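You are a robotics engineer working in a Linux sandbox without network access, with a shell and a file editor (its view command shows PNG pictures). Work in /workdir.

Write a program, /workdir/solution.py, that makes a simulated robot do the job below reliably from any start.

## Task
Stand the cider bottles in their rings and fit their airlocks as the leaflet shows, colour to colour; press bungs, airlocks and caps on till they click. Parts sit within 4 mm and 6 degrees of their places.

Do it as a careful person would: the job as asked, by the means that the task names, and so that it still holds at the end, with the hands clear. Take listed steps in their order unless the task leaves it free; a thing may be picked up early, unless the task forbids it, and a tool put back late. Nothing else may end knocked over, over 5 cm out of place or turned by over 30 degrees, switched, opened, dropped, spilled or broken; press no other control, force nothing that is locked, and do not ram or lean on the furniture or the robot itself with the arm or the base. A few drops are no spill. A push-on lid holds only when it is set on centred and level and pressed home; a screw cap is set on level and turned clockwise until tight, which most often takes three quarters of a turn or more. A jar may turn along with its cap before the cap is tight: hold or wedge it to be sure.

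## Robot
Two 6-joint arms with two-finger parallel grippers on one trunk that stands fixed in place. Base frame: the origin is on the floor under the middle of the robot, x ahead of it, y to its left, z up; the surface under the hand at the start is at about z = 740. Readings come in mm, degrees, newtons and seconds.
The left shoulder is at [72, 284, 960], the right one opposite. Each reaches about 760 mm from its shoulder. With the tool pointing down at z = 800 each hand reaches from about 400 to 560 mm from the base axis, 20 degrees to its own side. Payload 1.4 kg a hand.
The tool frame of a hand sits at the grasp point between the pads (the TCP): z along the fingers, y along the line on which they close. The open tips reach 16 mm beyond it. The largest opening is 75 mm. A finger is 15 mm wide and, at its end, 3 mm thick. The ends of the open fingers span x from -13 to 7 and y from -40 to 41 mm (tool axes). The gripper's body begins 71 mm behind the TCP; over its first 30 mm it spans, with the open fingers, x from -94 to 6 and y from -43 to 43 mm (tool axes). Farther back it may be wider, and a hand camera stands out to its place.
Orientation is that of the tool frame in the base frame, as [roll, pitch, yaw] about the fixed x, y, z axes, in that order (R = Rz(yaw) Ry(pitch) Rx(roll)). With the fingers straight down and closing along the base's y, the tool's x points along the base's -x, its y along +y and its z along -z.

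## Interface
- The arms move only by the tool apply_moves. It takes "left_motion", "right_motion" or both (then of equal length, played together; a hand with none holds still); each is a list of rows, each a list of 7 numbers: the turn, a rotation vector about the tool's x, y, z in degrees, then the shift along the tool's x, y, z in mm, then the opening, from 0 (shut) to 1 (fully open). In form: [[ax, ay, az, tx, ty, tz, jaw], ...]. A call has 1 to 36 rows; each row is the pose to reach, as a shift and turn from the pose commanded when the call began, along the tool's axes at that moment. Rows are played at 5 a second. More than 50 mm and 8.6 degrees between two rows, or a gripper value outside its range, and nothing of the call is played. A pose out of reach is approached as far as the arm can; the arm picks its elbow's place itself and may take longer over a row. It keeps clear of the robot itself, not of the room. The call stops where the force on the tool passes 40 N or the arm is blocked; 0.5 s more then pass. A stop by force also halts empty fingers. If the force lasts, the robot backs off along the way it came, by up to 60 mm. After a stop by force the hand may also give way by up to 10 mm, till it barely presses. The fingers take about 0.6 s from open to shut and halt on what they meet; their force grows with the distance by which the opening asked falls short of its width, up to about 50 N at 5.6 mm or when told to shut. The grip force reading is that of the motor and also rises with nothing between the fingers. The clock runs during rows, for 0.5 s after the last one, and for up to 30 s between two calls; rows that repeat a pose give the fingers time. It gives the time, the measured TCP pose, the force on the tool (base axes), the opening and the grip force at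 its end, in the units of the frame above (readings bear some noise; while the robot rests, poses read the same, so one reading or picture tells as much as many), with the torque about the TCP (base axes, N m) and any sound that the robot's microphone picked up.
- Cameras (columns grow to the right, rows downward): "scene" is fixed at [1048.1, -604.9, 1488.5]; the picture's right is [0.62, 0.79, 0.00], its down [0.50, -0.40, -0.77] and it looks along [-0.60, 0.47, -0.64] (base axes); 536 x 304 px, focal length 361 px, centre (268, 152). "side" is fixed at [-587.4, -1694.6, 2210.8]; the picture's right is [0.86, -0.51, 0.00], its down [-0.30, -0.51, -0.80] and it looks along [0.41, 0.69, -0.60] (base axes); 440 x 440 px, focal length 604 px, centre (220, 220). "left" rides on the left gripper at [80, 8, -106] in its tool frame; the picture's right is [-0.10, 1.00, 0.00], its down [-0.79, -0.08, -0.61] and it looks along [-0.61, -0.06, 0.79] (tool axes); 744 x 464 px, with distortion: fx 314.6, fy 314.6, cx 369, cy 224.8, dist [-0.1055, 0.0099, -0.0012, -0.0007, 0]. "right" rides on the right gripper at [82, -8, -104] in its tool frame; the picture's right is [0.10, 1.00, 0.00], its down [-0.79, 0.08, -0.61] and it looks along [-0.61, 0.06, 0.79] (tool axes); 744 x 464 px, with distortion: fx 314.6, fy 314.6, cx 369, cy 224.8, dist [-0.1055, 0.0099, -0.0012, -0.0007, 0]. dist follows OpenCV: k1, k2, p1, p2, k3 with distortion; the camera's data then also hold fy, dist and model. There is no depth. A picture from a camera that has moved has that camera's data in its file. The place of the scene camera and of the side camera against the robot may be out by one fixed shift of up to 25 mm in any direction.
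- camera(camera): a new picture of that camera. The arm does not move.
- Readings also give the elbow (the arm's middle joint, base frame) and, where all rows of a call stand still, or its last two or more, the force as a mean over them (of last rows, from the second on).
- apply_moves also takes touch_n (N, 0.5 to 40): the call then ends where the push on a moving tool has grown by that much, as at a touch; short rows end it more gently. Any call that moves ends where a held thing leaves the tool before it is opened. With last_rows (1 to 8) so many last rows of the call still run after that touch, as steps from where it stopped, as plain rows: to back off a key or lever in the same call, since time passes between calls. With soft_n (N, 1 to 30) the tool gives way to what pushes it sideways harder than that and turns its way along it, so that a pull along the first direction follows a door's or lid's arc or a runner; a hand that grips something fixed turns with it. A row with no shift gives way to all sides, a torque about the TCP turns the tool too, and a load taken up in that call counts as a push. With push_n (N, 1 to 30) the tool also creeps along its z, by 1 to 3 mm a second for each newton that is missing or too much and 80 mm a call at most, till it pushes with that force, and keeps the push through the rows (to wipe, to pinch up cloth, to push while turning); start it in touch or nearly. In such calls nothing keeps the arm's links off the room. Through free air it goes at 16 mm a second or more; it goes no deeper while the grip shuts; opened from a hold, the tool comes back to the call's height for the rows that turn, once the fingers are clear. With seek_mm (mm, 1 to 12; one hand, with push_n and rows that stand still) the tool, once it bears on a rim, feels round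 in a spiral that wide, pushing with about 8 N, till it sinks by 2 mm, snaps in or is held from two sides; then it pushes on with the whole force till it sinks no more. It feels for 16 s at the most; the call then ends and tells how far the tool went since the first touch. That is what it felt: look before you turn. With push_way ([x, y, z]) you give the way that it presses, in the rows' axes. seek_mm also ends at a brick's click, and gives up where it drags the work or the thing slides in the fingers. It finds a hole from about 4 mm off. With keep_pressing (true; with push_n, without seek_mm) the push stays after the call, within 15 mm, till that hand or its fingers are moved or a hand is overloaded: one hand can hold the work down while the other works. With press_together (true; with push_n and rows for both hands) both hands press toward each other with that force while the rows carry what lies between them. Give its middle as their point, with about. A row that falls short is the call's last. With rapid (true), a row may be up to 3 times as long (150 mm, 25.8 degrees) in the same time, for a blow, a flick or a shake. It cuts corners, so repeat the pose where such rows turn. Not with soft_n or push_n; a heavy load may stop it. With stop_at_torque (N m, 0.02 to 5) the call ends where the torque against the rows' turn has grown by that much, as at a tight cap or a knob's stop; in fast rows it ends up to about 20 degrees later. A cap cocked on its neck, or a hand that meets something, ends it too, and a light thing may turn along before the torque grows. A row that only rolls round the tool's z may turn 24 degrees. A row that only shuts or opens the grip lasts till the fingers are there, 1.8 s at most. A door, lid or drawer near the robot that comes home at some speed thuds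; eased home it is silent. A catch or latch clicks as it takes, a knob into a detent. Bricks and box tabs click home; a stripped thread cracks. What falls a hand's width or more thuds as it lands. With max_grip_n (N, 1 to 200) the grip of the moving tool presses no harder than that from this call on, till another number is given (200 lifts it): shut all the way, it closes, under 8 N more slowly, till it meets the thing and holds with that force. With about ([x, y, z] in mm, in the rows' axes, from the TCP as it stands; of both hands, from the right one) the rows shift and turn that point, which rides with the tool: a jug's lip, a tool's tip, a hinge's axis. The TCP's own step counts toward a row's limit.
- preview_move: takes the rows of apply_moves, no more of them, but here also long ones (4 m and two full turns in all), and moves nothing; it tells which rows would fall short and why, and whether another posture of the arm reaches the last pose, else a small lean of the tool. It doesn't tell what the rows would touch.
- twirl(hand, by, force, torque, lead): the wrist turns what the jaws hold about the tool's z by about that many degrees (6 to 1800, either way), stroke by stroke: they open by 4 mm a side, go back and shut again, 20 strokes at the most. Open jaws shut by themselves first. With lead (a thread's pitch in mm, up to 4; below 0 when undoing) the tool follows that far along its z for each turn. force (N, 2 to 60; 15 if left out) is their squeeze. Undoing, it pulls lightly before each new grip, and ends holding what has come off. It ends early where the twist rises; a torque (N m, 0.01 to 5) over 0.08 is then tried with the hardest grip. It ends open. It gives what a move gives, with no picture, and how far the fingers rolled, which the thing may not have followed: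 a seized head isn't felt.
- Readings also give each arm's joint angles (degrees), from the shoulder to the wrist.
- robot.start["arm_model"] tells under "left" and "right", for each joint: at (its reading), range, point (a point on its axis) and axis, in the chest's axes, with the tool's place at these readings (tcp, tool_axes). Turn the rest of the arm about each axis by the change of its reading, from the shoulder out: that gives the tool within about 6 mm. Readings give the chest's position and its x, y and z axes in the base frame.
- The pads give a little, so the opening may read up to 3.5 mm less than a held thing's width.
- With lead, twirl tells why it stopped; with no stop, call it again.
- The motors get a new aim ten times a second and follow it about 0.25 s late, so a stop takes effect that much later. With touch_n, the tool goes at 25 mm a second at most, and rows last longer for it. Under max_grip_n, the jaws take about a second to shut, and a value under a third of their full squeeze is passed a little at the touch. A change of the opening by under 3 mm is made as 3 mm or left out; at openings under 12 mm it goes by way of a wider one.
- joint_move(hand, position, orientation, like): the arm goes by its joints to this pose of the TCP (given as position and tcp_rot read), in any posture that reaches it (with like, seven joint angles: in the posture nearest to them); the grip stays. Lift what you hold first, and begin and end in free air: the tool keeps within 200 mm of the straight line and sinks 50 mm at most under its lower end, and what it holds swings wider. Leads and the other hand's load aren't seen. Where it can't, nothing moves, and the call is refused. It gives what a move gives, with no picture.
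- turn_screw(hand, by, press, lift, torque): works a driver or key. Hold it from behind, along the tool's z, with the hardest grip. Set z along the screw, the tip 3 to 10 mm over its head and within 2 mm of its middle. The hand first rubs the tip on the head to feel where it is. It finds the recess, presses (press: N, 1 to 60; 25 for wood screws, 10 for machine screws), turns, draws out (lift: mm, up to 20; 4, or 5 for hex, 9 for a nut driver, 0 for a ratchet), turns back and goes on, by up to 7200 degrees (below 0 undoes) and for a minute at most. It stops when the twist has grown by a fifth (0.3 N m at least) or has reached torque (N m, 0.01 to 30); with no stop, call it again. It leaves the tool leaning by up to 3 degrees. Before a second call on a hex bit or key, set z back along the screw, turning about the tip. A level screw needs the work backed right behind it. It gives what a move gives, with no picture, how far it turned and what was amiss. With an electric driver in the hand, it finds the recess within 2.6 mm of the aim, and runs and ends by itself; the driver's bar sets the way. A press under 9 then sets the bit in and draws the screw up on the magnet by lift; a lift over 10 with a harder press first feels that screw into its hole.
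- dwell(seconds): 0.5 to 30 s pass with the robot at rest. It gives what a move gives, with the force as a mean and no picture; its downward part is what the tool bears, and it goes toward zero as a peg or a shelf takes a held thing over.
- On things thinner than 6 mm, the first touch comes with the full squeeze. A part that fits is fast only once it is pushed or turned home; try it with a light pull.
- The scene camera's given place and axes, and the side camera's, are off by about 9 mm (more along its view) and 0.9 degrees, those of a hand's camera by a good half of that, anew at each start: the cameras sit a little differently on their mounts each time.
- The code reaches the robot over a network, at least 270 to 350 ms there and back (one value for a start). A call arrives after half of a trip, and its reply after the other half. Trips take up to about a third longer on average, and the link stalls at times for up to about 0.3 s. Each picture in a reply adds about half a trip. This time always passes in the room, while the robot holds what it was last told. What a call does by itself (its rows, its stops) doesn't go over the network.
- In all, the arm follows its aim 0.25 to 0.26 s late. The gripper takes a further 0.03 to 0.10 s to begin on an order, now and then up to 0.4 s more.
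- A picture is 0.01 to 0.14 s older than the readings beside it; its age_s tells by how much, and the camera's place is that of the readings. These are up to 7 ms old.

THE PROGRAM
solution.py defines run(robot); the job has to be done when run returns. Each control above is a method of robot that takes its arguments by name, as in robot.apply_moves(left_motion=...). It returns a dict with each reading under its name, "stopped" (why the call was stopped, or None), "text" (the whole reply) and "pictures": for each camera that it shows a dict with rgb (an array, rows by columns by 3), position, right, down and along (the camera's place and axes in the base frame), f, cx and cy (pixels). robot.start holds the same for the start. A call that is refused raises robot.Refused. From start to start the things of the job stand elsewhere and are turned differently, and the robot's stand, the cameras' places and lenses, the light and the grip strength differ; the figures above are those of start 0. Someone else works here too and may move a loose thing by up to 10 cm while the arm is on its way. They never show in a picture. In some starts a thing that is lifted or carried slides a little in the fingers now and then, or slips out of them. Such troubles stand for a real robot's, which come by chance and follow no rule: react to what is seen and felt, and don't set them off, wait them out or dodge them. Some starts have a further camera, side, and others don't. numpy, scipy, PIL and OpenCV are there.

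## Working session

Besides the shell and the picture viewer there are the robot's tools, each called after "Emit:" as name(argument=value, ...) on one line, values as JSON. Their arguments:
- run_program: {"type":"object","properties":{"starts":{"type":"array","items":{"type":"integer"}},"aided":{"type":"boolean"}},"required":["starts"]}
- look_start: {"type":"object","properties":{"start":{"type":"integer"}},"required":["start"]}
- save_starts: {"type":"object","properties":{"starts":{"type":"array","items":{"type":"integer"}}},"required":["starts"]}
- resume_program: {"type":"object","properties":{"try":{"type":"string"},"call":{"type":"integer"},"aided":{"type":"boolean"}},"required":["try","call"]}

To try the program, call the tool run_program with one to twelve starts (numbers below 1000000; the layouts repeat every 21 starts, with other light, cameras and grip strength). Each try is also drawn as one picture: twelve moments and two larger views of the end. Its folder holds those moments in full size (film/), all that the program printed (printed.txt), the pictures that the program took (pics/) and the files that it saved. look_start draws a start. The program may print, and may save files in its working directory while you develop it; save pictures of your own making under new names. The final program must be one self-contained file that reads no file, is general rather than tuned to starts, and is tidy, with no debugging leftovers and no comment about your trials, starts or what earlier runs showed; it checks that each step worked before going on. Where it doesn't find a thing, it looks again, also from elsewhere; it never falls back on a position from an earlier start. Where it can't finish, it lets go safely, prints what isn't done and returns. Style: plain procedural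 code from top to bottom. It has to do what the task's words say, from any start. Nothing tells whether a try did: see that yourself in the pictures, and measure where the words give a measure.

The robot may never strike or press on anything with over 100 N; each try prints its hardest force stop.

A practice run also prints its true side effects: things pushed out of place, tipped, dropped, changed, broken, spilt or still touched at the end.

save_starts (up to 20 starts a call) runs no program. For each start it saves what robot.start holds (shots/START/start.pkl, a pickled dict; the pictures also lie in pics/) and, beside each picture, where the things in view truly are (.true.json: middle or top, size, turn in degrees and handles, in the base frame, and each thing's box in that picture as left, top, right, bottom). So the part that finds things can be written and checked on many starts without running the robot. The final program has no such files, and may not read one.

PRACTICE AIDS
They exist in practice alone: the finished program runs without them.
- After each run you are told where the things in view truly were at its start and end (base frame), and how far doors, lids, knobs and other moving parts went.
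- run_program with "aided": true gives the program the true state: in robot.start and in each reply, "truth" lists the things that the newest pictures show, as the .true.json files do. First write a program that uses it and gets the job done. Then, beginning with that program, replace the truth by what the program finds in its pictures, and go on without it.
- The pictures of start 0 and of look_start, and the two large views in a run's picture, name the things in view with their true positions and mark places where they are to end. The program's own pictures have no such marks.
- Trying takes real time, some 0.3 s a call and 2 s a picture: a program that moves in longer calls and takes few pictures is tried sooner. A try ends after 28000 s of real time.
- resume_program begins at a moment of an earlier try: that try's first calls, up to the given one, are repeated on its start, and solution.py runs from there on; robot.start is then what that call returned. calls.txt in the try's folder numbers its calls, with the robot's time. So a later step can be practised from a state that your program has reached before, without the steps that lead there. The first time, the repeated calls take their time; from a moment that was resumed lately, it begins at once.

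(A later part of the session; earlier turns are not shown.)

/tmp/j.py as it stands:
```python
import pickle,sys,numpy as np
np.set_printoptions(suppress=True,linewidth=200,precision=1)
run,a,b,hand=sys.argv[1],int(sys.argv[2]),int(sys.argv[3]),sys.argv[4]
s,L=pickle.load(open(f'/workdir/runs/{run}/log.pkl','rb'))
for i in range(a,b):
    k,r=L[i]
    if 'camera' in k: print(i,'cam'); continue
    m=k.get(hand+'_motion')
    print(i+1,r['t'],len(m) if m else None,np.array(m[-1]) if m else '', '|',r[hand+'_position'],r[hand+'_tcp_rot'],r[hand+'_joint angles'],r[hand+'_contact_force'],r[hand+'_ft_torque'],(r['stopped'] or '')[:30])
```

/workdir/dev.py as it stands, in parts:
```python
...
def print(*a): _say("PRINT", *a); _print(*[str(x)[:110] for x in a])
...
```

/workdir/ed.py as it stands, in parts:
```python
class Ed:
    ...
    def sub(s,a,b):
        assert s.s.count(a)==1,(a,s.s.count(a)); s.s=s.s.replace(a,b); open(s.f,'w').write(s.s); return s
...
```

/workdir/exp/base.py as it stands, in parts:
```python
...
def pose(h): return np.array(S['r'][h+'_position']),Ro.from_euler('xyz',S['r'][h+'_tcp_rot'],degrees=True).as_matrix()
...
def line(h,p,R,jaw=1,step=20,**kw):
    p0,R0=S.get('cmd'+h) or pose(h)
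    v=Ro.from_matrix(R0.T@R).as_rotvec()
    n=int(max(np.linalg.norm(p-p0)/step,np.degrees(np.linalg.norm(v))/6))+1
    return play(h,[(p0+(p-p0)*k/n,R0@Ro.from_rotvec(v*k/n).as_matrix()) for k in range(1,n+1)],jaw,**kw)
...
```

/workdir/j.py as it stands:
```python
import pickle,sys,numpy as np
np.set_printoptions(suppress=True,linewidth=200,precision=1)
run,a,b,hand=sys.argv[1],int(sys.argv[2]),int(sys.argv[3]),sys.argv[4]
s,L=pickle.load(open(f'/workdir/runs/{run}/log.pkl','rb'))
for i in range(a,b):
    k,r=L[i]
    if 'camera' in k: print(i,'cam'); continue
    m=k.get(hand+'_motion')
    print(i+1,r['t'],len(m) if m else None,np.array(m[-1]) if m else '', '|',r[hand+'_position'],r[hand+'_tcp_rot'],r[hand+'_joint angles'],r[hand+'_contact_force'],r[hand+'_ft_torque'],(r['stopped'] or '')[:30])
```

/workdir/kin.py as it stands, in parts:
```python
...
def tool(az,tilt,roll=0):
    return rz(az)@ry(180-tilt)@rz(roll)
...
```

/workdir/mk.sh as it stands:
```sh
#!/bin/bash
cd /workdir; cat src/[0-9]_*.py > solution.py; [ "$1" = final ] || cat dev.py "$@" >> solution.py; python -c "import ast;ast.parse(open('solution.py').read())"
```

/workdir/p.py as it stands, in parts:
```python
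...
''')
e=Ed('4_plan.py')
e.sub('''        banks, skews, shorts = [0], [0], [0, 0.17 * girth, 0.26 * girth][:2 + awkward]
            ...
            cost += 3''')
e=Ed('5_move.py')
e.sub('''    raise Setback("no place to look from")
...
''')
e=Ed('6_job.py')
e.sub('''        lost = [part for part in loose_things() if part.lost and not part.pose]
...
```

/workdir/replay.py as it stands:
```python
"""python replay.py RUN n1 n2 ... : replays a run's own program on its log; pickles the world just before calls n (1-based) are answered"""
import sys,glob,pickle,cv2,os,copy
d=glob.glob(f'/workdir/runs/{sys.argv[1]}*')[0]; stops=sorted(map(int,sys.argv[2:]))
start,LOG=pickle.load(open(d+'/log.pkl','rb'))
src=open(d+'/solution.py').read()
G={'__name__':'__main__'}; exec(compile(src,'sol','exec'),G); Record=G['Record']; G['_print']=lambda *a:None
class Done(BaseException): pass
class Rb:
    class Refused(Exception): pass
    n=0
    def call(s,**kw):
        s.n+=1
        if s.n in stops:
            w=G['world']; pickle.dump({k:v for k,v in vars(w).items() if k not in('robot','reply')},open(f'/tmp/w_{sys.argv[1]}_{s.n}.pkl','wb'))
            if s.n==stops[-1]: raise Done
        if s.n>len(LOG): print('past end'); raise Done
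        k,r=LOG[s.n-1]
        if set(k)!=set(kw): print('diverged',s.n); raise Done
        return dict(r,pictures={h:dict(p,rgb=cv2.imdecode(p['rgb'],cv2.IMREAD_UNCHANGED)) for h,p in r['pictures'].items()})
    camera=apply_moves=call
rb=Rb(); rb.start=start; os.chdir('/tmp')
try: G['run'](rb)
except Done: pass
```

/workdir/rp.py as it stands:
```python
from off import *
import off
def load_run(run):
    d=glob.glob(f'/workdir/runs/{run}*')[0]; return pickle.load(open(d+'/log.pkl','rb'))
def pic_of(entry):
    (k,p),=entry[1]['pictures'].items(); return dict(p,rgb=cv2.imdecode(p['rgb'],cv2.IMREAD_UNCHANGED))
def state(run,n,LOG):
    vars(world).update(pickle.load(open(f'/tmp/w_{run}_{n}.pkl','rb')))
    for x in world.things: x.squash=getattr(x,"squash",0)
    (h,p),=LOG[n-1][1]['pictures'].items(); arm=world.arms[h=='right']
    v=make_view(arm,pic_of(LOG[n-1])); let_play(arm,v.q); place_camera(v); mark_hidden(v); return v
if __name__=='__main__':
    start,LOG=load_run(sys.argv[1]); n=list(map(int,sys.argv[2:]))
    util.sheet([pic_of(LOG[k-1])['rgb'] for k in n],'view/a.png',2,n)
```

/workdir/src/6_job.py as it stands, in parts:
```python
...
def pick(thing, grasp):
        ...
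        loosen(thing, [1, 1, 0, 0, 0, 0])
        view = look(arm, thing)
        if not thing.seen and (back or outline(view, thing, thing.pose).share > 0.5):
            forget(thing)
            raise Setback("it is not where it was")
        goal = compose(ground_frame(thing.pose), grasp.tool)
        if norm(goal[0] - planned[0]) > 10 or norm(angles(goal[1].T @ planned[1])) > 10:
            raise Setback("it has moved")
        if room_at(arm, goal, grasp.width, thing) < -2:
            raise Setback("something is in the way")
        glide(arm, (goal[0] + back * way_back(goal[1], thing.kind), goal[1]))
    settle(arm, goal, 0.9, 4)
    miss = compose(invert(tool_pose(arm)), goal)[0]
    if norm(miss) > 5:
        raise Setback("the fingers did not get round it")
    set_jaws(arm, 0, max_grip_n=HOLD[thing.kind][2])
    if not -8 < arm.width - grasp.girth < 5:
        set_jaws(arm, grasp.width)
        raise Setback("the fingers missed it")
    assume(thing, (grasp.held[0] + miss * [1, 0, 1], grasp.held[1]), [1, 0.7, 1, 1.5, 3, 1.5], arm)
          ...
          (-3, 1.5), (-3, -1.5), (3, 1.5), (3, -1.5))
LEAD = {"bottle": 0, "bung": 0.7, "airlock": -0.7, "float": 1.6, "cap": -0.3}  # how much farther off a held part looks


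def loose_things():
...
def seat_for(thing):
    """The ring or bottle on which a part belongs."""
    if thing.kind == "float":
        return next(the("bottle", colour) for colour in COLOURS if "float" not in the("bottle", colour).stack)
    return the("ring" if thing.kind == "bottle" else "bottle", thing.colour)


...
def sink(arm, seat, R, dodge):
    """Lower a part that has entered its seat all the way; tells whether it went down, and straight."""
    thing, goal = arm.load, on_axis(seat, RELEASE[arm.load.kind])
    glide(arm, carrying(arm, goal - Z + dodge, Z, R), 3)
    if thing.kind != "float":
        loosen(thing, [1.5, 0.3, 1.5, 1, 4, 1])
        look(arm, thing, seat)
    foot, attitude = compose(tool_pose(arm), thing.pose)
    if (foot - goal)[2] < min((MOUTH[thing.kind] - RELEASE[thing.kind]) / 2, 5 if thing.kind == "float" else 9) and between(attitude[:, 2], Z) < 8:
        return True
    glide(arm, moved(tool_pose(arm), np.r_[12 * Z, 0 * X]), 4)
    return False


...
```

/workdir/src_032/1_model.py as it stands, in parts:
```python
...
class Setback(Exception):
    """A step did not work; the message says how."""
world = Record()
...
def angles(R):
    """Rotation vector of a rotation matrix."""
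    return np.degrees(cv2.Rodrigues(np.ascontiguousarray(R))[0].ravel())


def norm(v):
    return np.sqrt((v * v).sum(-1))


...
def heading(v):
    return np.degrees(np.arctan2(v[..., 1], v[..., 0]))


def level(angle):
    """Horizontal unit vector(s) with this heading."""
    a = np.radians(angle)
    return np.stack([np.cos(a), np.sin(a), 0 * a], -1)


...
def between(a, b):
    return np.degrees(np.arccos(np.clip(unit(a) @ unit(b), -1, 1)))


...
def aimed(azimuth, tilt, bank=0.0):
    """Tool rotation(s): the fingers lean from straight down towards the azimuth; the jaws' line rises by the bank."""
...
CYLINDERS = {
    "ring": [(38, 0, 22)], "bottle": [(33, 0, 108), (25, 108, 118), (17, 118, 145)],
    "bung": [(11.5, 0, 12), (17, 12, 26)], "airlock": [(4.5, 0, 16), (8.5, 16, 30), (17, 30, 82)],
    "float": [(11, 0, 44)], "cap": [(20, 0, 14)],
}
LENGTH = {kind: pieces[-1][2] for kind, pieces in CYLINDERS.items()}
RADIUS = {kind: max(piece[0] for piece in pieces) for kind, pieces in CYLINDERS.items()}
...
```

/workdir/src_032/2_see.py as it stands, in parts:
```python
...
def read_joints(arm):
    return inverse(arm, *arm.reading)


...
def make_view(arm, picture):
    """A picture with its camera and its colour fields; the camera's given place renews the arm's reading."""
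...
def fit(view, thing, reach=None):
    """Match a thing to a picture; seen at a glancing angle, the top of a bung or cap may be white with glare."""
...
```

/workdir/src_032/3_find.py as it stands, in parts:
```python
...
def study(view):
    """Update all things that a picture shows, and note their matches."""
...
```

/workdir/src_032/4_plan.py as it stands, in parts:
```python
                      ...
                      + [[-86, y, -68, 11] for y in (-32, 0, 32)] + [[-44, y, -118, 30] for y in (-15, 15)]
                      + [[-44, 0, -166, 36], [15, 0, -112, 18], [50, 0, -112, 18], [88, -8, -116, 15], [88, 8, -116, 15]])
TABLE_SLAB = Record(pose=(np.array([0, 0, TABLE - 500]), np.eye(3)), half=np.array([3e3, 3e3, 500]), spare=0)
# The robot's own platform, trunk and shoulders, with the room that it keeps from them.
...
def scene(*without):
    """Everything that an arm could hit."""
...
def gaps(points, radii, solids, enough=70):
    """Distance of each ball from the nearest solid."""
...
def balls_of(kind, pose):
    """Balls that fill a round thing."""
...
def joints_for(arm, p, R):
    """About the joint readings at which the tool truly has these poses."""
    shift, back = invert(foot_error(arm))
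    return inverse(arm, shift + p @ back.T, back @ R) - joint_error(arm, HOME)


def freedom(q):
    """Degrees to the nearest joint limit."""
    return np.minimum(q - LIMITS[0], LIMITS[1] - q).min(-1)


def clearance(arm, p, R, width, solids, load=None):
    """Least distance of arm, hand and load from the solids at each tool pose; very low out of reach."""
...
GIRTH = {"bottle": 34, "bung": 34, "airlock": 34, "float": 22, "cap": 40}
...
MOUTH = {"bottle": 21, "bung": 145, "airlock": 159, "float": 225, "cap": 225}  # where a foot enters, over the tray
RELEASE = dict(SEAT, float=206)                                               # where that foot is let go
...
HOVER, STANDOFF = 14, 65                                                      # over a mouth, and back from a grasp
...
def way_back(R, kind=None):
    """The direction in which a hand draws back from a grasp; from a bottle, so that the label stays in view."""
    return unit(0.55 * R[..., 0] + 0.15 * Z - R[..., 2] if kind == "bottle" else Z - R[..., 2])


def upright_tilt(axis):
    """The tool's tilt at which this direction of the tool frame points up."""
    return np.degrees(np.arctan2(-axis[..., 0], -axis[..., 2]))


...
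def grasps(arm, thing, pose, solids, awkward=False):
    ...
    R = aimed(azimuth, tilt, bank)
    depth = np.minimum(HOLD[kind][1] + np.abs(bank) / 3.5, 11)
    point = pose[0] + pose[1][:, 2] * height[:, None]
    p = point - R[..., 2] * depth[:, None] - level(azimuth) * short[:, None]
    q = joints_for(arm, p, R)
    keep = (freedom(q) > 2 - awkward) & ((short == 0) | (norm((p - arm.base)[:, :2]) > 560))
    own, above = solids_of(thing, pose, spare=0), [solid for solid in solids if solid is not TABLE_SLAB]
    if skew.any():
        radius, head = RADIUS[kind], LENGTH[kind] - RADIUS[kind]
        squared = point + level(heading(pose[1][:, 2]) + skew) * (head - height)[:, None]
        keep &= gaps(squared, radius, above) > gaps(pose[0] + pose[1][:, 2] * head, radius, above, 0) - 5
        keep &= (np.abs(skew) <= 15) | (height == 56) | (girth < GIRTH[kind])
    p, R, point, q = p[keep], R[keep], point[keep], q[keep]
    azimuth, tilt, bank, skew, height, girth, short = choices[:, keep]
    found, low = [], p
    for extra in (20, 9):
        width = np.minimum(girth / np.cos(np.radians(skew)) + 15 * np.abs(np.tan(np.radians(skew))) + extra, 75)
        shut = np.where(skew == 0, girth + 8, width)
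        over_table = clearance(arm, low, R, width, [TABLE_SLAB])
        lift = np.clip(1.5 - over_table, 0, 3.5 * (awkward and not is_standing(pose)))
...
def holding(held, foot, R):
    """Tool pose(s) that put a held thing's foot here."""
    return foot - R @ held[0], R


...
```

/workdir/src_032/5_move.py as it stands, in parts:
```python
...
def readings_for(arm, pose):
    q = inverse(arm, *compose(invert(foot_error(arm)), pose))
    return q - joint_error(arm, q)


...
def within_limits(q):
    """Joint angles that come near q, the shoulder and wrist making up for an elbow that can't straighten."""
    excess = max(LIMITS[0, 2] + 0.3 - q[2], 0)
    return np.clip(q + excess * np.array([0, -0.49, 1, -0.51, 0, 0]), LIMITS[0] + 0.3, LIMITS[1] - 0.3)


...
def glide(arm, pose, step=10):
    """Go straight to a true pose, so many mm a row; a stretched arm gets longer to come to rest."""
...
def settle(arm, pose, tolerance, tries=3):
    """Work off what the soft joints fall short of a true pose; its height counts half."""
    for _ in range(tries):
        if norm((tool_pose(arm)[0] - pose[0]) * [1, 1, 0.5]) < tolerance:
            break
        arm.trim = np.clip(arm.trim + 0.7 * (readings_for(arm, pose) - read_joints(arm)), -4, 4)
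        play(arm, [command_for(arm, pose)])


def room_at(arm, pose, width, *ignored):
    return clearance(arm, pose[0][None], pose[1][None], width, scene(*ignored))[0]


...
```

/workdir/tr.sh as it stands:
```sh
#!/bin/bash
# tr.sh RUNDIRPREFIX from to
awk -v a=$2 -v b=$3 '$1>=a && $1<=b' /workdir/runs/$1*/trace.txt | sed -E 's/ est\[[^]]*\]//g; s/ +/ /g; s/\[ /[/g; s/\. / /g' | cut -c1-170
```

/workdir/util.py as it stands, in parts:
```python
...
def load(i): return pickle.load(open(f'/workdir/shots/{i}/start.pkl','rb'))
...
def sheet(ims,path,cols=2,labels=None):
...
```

```bash
cd /workdir && cat > t53.py <<'E'
from rp import *
for a in sys.argv[1:]:
    run,n=a.split(':'); n=int(n); start,LOG=load_run(run)
    vars(world).update(pickle.load(open(f'/tmp/w_{run}_{n}.pkl','rb')))
    arm=[a for a in world.arms if a.load][0]; th=arm.load; seat=seat_for(th); kind=th.kind
    def show():
        held=th.pose; tilt=upright_tilt(held[1][:,2]); base=seat.pose[0]
        swing=np.arange(-60,61,10.); az=heading(base-arm.base)+swing
        low,R=holding(held,base+Z*RELEASE[kind],aimed(az,tilt)); high=low+Z*(MOUTH[kind]+HOVER+4-RELEASE[kind])
        print('tilt %.1f'%tilt,'held',held[0].round(1),'dist %.0f'%norm((base-arm.base)[:2]))
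        print(' room',clearance(arm,low,R,GIRTH[kind]+20,scene()).round())
        print(' room2',clearance(arm,high-30*level(az),R,GIRTH[kind],scene(),balls_of(kind,held)).round())
        print(' slack',freedom(joints_for(arm,high,R)).round(), joints_for(arm,high,R)[6].round())
    show()
    (h,p),=LOG[n-1][1]['pictures'].items(); v=make_view(arm,pic_of(LOG[n-1])); study(v); show()
E
python t53.py 032_start258:189 032_start253:445; python j.py 032_start258 40 47 right | cut -c1-200;  python j.py 032_start258 40 47 left | cut -c1-200
```

```text
tilt 36.1 held [12.  -0.2 26.6] dist 595
 room [-99. -99. -99.   6.   6.   5.   5.   5.   5.   5. -99. -99. -99.]
 room2 [-99. -99. -99.  15.  15.  15.  15.  15.  15.  15.  15. -99. -99.]
 slack [-12. -12. -12. -12.   4.  12.  14.  13.   7. -12. -12. -12. -12.] [44. 51. 40. 48.  3.  1.]
tilt 33.0 held [11.2 -0.4 27.5] dist 595
 room [-99. -99. -99. -99.   6.   6.   6.   6.   5. -99. -99. -99. -99.]
 room2 [-99. -99. -99.  15.  15.  15.  15.  15.  15.  15. -99. -99. -99.]
 slack [-12. -12. -12. -12. -12. -12. -12. -12. -12. -12. -12. -12. -12.] [44. 64. 14. 64.  3.  1.]
tilt 55.7 held [24.5  0.1 30.1] dist 448
 room [2. 2. 3. 3. 3. 3. 3. 3. 3. 2. 2. 2. 2.]
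 room2 [17. 17. 16. 16. 16. 16. 16. 16. 16. 16. 17. 17. 17.]
 slack [23. 38. 45. 53. 64. 62. 61. 62. 62. 52. 43. 36. 22.] [-13.  -4. 109.  16.  -1.  -4.]
tilt 57.2 held [21.5  0.1 29.1] dist 448
 room [0. 0. 1. 1. 1. 1. 1. 1. 0. 0. 0. 0. 0.]
 room2 [17. 17. 16. 16. 16. 16. 16. 16. 16. 16. 17. 17. 17.]
 slack [25. 36. 43. 52. 61. 59. 58. 59. 61. 51. 42. 35. 24.] [-13.  -5. 112.  12.  -1.  -4.]
40 cam
42 98.4 6 [ 0.1 -0.   0.   8.4  1.2 19.9  0.6] | [683.6, -1.0, 797.4] [-177.1, 51.4, -154.4] [26.4, 80.5, 0.0, 28.1, 20.0, 93.5, 0.5] [3.0, 2.3, -1.0] [-0.04, 0.02, -0.01] 
43 99.5 1 [-0.2  0.3 -0.   0.5  0.  -0.7  0.6] | [683.7, -0.9, 800.1] [-177.5, 51.2, -154.4] [26.3, 80.6, 0.0, 27.3, 20.9, 93.0, 0.4] [-4.7, -2.1, 0.5] [0.0, -0.04, 0.0] 
44 100.5 1 [ 0.1  0.1 -0.   1.6  0.1  0.9  0.6] | [684.1, -0.4, 800.6] [-177.5, 51.3, -154.4] [26.4, 81.0, 0.0, 26.4, 21.3, 93.1, 0.4] [-3.5, -2.1, 0.6] [0.06, -0.04, 0.01] 
45 101.6 1 [ 0.1  1.2 -0.1  9.6 -0.1  3.   0.6] | [679.3, -2.8, 788.2] [-177.5, 49.7, -154.4] [26.4, 81.4, 0.0, 27.4, 21.5, 93.0, 0.5] [0.5, 1.4, 0.0] [-0.01, 0.0, 0.01] 
46 102.8 1 [ 0.1  0.8 -0.1  5.9 -0.1  1.7  0.6] | [672.7, -6.3, 776.3] [-177.3, 47.6, -154.2] [26.4, 81.5, 0.0, 28.7, 22.2, 93.1, 0.4] [6.1, 2.2, -1.2] [-0.04, 0.07, 0.05] 
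47 104.4 4 [ -0.1   3.5  -0.3   7.4  -1.  -19.4   0.6] | [656.8, -13.0, 786.5] [-177.4, 44.9, -154.2] [26.4, 75.0, 0.0, 38.0, 22.0, 93.1, 0.4] [3.8, 2.7, -0.9] [0.01, 0.08, -0.01] 
40 cam
42 98.4 None  | [267.6, 443.7, 1102.1] [179.1, 28.4, -145.5] [-33.9, -14.4, 0.0, 90.1, 75.9, 91.2, 0.5] [0.2, -0.2, -0.9] [-0.03, 0.0, -0.01] 
43 99.5 None  | [267.6, 443.7, 1102.1] [179.1, 28.4, -145.5] [-33.9, -14.4, 0.0, 90.1, 75.9, 91.2, 0.5] [-0.9, 0.3, 0.5] [0.0, -0.03, -0.02] 
44 100.5 None  | [267.6, 443.7, 1102.1] [179.1, 28.4, -145.5] [-33.9, -14.4, 0.0, 90.1, 75.9, 91.2, 0.5] [0.9, -0.3, 1.0] [-0.01, -0.03, 0.0] 
45 101.6 None  | [267.6, 443.7, 1102.1] [179.1, 28.4, -145.5] [-33.9, -14.4, 0.0, 90.1, 75.9, 91.2, 0.5] [0.6, 0.0, 0.0] [0.06, -0.01, 0.03] 
46 102.8 None  | [267.6, 443.7, 1102.1] [179.1, 28.4, -145.5] [-33.9, -14.4, 0.0, 90.1, 75.9, 91.2, 0.5] [0.5, 0.4, -0.3] [0.01, 0.0, 0.0] 
47 104.4 None  | [267.6, 443.7, 1102.1] [179.1, 28.4, -145.5] [-33.9, -14.4, 0.0, 90.1, 75.9, 91.2, 0.5] [-0.2, -0.4, -0.1] [0.0, 0.03, -0.02] 
```

```bash
cd /workdir && ./tr.sh 032_start252 440 470 | cut -c1-150; timeout 560 python replay.py 032_start252 434 | tail -3; cat t29.py; python t29.py 032_start252:434
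```

```text
440 829.4 locate flo-w 1.0 t0 err[1.1 0.2 -0.2] t0
440 829.4 pick flo-w [-30 56 0 0 33 22 0.]
443 838.1 look flo-w[1.00 n90 s1.2] t0 err[0.7 -0.5 -0.2] t0
445 840.9 locate flo-w None true[[316.0, -224.0, 762.0], [488.0, -501.0, 762.0], [739.0, -301.0, 762.0]]
445 840.9 look flo-w UNSEEN[0.83 n75 s4.7] t0 err[0.7 -0.5 -0.2] t0
445 840.9 PRINT white float: it is not where it was
445 840.9 recover 
445 840.9 search flo-w 
449 847.4 locate flo-w 1.0 t1 err[-2.6 -2.7 -0 ] t0
449 847.4 pick flo-w [-26 46 0 0 33 22 0.]
451 853.9 look flo-w[1.00 n86 s0.8] t0 err[-3.1 -1.4 0.6] t0
453 856.6 look flo-w[1.00 n90 s1.3] t0 err[-2.8 -1.4 0.6] t0
455 859.8 settle miss[0.3 -0.1 0.5] trim[-0.1 0.2 -0 -0.2 -0.1 -0 ]
456 862.8 set_jaws w20.8 f13.0
457 865.1 insert right bot-r 
458 865.1 look flo-w[0.91 n82 s0.7] t1 err[-2.3 -1 0.5] t1
461 874.7 look flo-w[0.94 n85 s0.4] t0 err[-1.8 2.8 0.3] t0 | bot-r[0.96 n67 s1.3] t0 err[-2.8 2.2 0.8] t0
463 877.1 look flo-w[0.91 n82 s0.6] t0 err[-1.9 1.9 -0.5] t1 | bot-r[0.85 n45 s0.8] t0 err[-2.7 2.4 0.8] t0
465 880.4 settle miss[-0.3 -0.2 -0.4] trim[-0 -0.3 0.3 -0.2 0 -0 ]
466 881.6 dip True [-0.7 -0.5 -5.9]
467 883.6 sink True
468 885.2 set_jaws w40.7 f0.0
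"""t29.py RUN:n ... overlays after the study of picture n"""
from rp import *
ims=[]
for a in sys.argv[1:]:
    run,n=a.split(':'); n=int(n); start,LOG=load_run(run); v=state(run,n,LOG); study(v)
    im=overlay(v,3); ims.append(im[0:1150,780:1450].copy())
util.sheet(ims,'view/a.png',3)
```

```bash
cd /workdir && cat > t54.py <<'E'
from rp import *
run,n=sys.argv[1].split(':'); n=int(n); start,LOG=load_run(run); v=state(run,n,LOG)
th=min((t for t in world.things if t.kind=='float' and t.pose),key=lambda t:norm(t.pose[0]-v.tool[0]))
m=fit(v,th); tw=(m.A@world.cov@m.A.T)[:7,:7]
print('score',m.score,m.surprise,'shift',(m.pose[0]-th.pose[0]).round(2),angles(m.pose[1]@th.pose[1].T).round(2),'sd',np.sqrt(np.diag(tw)).round(2),'pull',m.pull.round(2))
im=cv2.resize(v.rgb,None,fx=4,fy=4,interpolation=cv2.INTER_CUBIC)
for px,f,ms in zip(m.line.pixels,m.found,m.misses): cv2.circle(im,tuple(((px+.5)*4).astype(int)),2,(0,255,0) if f and abs(ms)<1.2 else (255,0,0),-1)
c=((m.line.pixels.mean(0))*4).astype(int); util.sheet([im[max(c[1]-330,0):c[1]+330,c[0]-330:c[0]+330].copy()],'view/a.png',1)
E
python t54.py 032_start252:434
```

```text
score 0.8777777777777778 4.757970500291598 shift [ 3.44 -4.89 -1.71] [ 0.03  0.16 -0.26] sd [1.38 1.99 1.19 0.2  0.24 0.25 0.02] pull [  2.58  -1.25  -2.07   1.31   1.77  -0.05   4.09   0.22  -1.69   4.09 491.62]
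```

View /workdir/view/a.png

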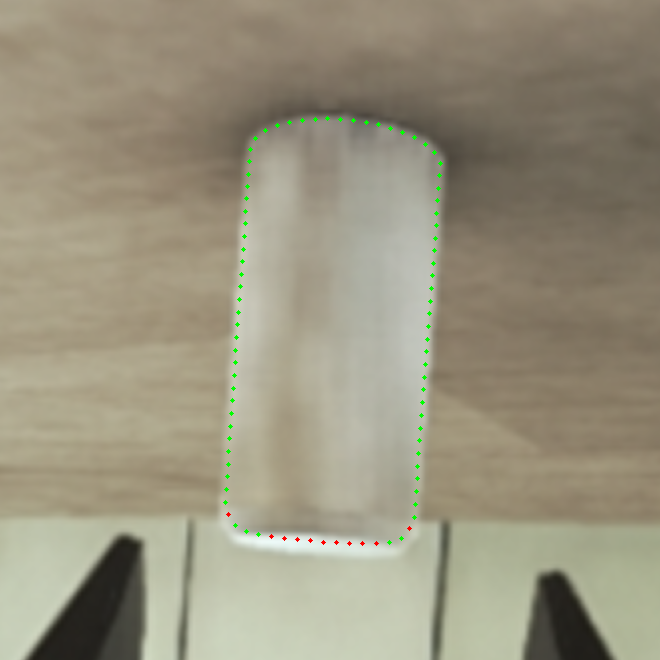

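```bash
cd /workdir && cat > e33.py <<'E'
from ed import Ed
e=Ed('4_plan.py')
e.sub('''                      + [[-44, 0, -166, 36], [15, 0, -112, 18], [50, 0, -112, 18], [88, -8, -116, 15], [88, 8, -116, 15]])
''','''                      + [[-44, 0, -166, 36], [15, 0, -112, 18], [50, 0, -112, 18]]
                      + [[x, y, z, r] for x, z, r in ((88, -116, 15), (76, -102, 12)) for y in (-8, 8)])
''')
e.sub('''        radius, head = RADIUS[kind], LENGTH[kind] - RADIUS[kind]
        squared = point + level(heading(pose[1][:, 2]) + skew) * (head - height)[:, None]
        keep &= gaps(squared, radius, above) > gaps(pose[0] + pose[1][:, 2] * head, radius, above, 0) - 5
''','''        foot = CYLINDERS[kind][0][0]
        for at, radius in ((foot, foot), (LENGTH[kind] - RADIUS[kind], RADIUS[kind])):
            squared = point + level(heading(pose[1][:, 2]) + skew) * (at - height)[:, None]
            keep &= gaps(squared, radius, above) > gaps(pose[0] + pose[1][:, 2] * at, radius, above, 0) - 5
''')
e=Ed('5_move.py')
e.sub('''        arm.trim = np.clip(arm.trim + 0.7 * (readings_for(arm, pose) - read_joints(arm)), -4, 4)
''','''        arm.trim = arm.trim + 0.7 * (within_limits(readings_for(arm, pose)) - read_joints(arm))
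        arm.trim /= max(np.abs(arm.trim).max() / 4, 1)
''')
e=Ed('6_job.py')
e.sub('''        if room_at(arm, goal, grasp.width, thing) < -2:
            raise Setback("something is in the way")
        glide(arm, (goal[0] + back * way_back(goal[1], thing.kind), goal[1]))
''','''        way = [(goal[0] + short * way_back(goal[1], thing.kind), goal[1]) for short in (back, 0, 11)]
        if min(room_at(arm, pose, grasp.width, thing) for pose in way) < -2:
            raise Setback("something is in the way")
        glide(arm, way[0])
''')
e.sub('''    if (foot - goal)[2] < min((MOUTH[thing.kind] - RELEASE[thing.kind]) / 2, 5 if thing.kind == "float" else 9) and between(attitude[:, 2], Z) < 8:
''','''    if (foot - goal)[2] < PROUD[thing.kind] and between(attitude[:, 2], Z) < 8:
''')
e.sub('''LEAD = {"bottle": 0, "bung": 0.7, "airlock": -0.7, "float": 1.6, "cap": -0.3}  # how much farther off a held part looks
''','''LEAD = {"bottle": 0, "bung": 0.7, "airlock": -0.7, "float": 1.6, "cap": -0.3}  # how much farther off a held part looks
PROUD = {"bottle": 9, "bung": 6, "airlock": 8, "float": 5, "cap": 4.5}         # how high it may stay once it is in
''')
E
python e33.py && cat ed.py && bash mk.sh && cat mock.py | head -70
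```

```text
class Ed:
    def __init__(s,f): s.f='/workdir/src/'+f; s.s=open(s.f).read()
    def sub(s,a,b):
        assert s.s.count(a)==1,(a,s.s.count(a)); s.s=s.s.replace(a,b); open(s.f,'w').write(s.s); return s
    def span(s,a,b,new):
        i=s.s.index(a); j=s.s.index(b,i) if b else len(s.s); s.s=s.s[:i]+new+s.s[j:]; open(s.f,'w').write(s.s); return s
from off import *
import traceback, top, os
from scipy.spatial.transform import Rotation as Ro
class Refused(Exception): pass
def mock_run(i,verbose=False):
    global look,survey,search,play
    survey_world(i); rb=world.robot
    arms,things,cov,leaf=pickle.load(open(f'/workdir/maps/{i}.pkl','rb'))
    seed=int(os.environ.get('PERT',0))
    if seed:
        rng=np.random.default_rng([seed,i]); arms=pickle.load(open(f'/workdir/maps/{rng.integers(21)}.pkl','rb'))[0]
        for a in arms: a.errors[OFFSET]+=rng.normal(0,.5,6)*ERROR_SIGMA[OFFSET]*[0,0,0,1,1,1]
        for t in things:
            if t.pose: t.pose=(t.pose[0]+rng.normal(0,1,3)*[1.2,1.2,.3],turn(Z*rng.normal(0,1))@t.pose[1])
    stats=Record(calls=0,rows=0,pics=0,log=[],worst=99)
    def set_reply(arm,q):
        arm.reading=forward(arm,q)
    def m_play(arm,commands,**o):
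        c=np.array(commands); over=max(norm(forward(arm,x)[0]-forward(arm,within_limits(x))[0]) for x in c)
        if over>4 and not stats.pressing: stats.log.append(f'LIMIT{over:.0f}')
        q=within_limits(c[-1]); arm.command=q; arm.parked=False; stats.calls+=1; stats.rows+=len(c)
        set_reply(arm,q+arm.burden*bearing(arm,q,forward(arm,q)[0]))
        arm.width=arm.jaw*75 if arm.jaw else stats.girth
    stats.pressing=False; stats.girth=34
    def m_look(arm,*w):
        stats.pics+=1
        for t in w: t.seen=True
    def m_survey():
        for a,b in zip(world.arms,arms): a.errors=b.errors
        for arm in world.arms: park(arm)
        for a,b in zip(world.things,things): a.pose=b.pose
        for k,c,p,R in true_things(util.truth(i)):
            if k in('cap','bottle') and the(k,c).pose is None: the(k,c).pose=(p,R)
        world.leaflet=leaf; world.table=table_grid()
    def m_push(arm,lever): stats.calls+=8; stats.rows+=24; return True
    G=globals(); import off
    o_pick,o_put=ORIG['pick'],ORIG['put_down']
    def m_pick(t,g):
        stats.girth=g.girth; stats.log.append(f'{t.kind[:3]}-{t.colour[0]}:{g.arm.name[0]}{g.info[1]:.0f}'+(f'b{g.info[2]:.0f}s{g.info[3]:.0f}h{g.info[4]:.0f}' if g.info[2] or g.info[3] or g.girth==17 else '')+(f'~{g.info[6]:.0f}' if g.info[6] else '')); o_pick(t,g)
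    def m_put(a,k=None):
        stats.log[-1]+='>'
        if len(stats.log)>3 and len(set(stats.log[-3:]))==1:
            pickle.dump((world.arms,world.things,world.cov,world.leaflet,world.table),open(f'/tmp/loop{i}.pkl','wb')); util.sheet([top.top_view()],f'view/loop{i}.png',1); raise KeyboardInterrupt
        o_put(a,k)
    def m_path(arm,a,b,w,S,load=None,upright=False,**k):
        r=ORIG["find_path"](arm,a,b,w,S,load,upright,**k)
        if r is None and load is not None:
            stats.log.append(f'NOPATH{a.round()}{b.round()}{clearance(arm,*poses_at(arm,np.array([a,b])),w,S,load).round()}'); pickle.dump((arm,a,b,w,S,load,upright),open(f'/tmp/path{i}.pkl','wb')); raise KeyboardInterrupt
        return r
    off.find_path=m_path
    def m_tow(t,a,pose,pull): stats.log.append(f'TOW{t.kind}{place_of(a,pose)[3:].round()}{pull.round()}'); ORIG['tow'](t,a,pose,pull)
    off.tow=m_tow
    def m_print(*a): stats.log.append('['+' '.join(map(str,a))+']')
    off.__dict__.update(play=m_play,shows_float=lambda *a:True,look=m_look,survey=m_survey,push_until_click=m_push,pick=m_pick,put_down=m_put,print=m_print)
    t0=time.time()
    try: off.run(rb)
    except KeyboardInterrupt: pass
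    except Exception: traceback.print_exc()
    print(f'L{i}',' '.join(stats.log[:70]).replace('[All three bottles are fitted.]','OK'),f'| {stats.calls}c {stats.rows}r {stats.pics}p {time.time()-t0:.0f}s',flush=True)
ORIG=dict(tow=tow,find_path=find_path,pick=pick,put_down=put_down)
for i in map(int,sys.argv[1:]): mock_run(i)
```

```bash
cd /workdir && (timeout 570 python mock.py 0 1 2 3 4 5 6 7 8 9 10 > /tmp/m1.txt 2>&1 &); timeout 570 python mock.py 11 12 13 14 15 16 17 18 19 20 > /tmp/m2.txt 2>&1; sleep 5; cat /tmp/m1.txt /tmp/m2.txt | python -c "
import sys,re
for l in sys.stdin:
    w=l.split(); print(w[0],sum('>' in x for x in w),'relays',' '.join(x for x in w if 'TOW' in x or 'LIMIT' in x)[:60],re.findall(r'\[[a-zA-Z][^\]]*\]',l),'OK' if ' OK' in l else 'FAIL',' '.join(w[-4:]))"
```

```text
L0 3 relays  [] OK 393c 2555r 114p 26s
L1 3 relays TOWbung[ [] OK 403c 2595r 116p 29s
L2 6 relays  [] OK 429c 2538r 126p 52s
L3 5 relays  [] OK 422c 2733r 122p 43s
L4 3 relays  [] OK 399c 2370r 114p 49s
L5 6 relays  [] OK 435c 2718r 126p 59s
L6 3 relays  [] OK 396c 2463r 114p 34s
L7 5 relays LIMIT10 [] OK 427c 2671r 122p 55s
L8 6 relays  [] OK 436c 2760r 126p 52s
L11 2 relays  [] OK 380c 2320r 110p 22s
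L12 6 relays  [] OK 439c 2843r 126p 56s
L13 4 relays  [] OK 410c 2681r 118p 35s
L14 4 relays  [] OK 403c 2364r 118p 40s
L15 3 relays  [] OK 390c 2336r 114p 29s
L16 8 relays  [] OK 448c 2752r 134p 55s
L17 5 relays  [] OK 411c 2417r 122p 42s
L18 6 relays TOWcap[-73. [] OK 438c 2857r 128p 54s
L19 7 relays LIMIT6 [] OK 440c 2656r 130p 44s
L20 3 relays  [] OK 398c 2552r 114p 25s
```

```bash
cd /workdir && sleep 45; tail -2 /tmp/m1.txt | rev | cut -c1-40 | rev; bash mk.sh; cp -r src src_033
```

```text
bash: rev: command not found
bash: rev: command not found
```

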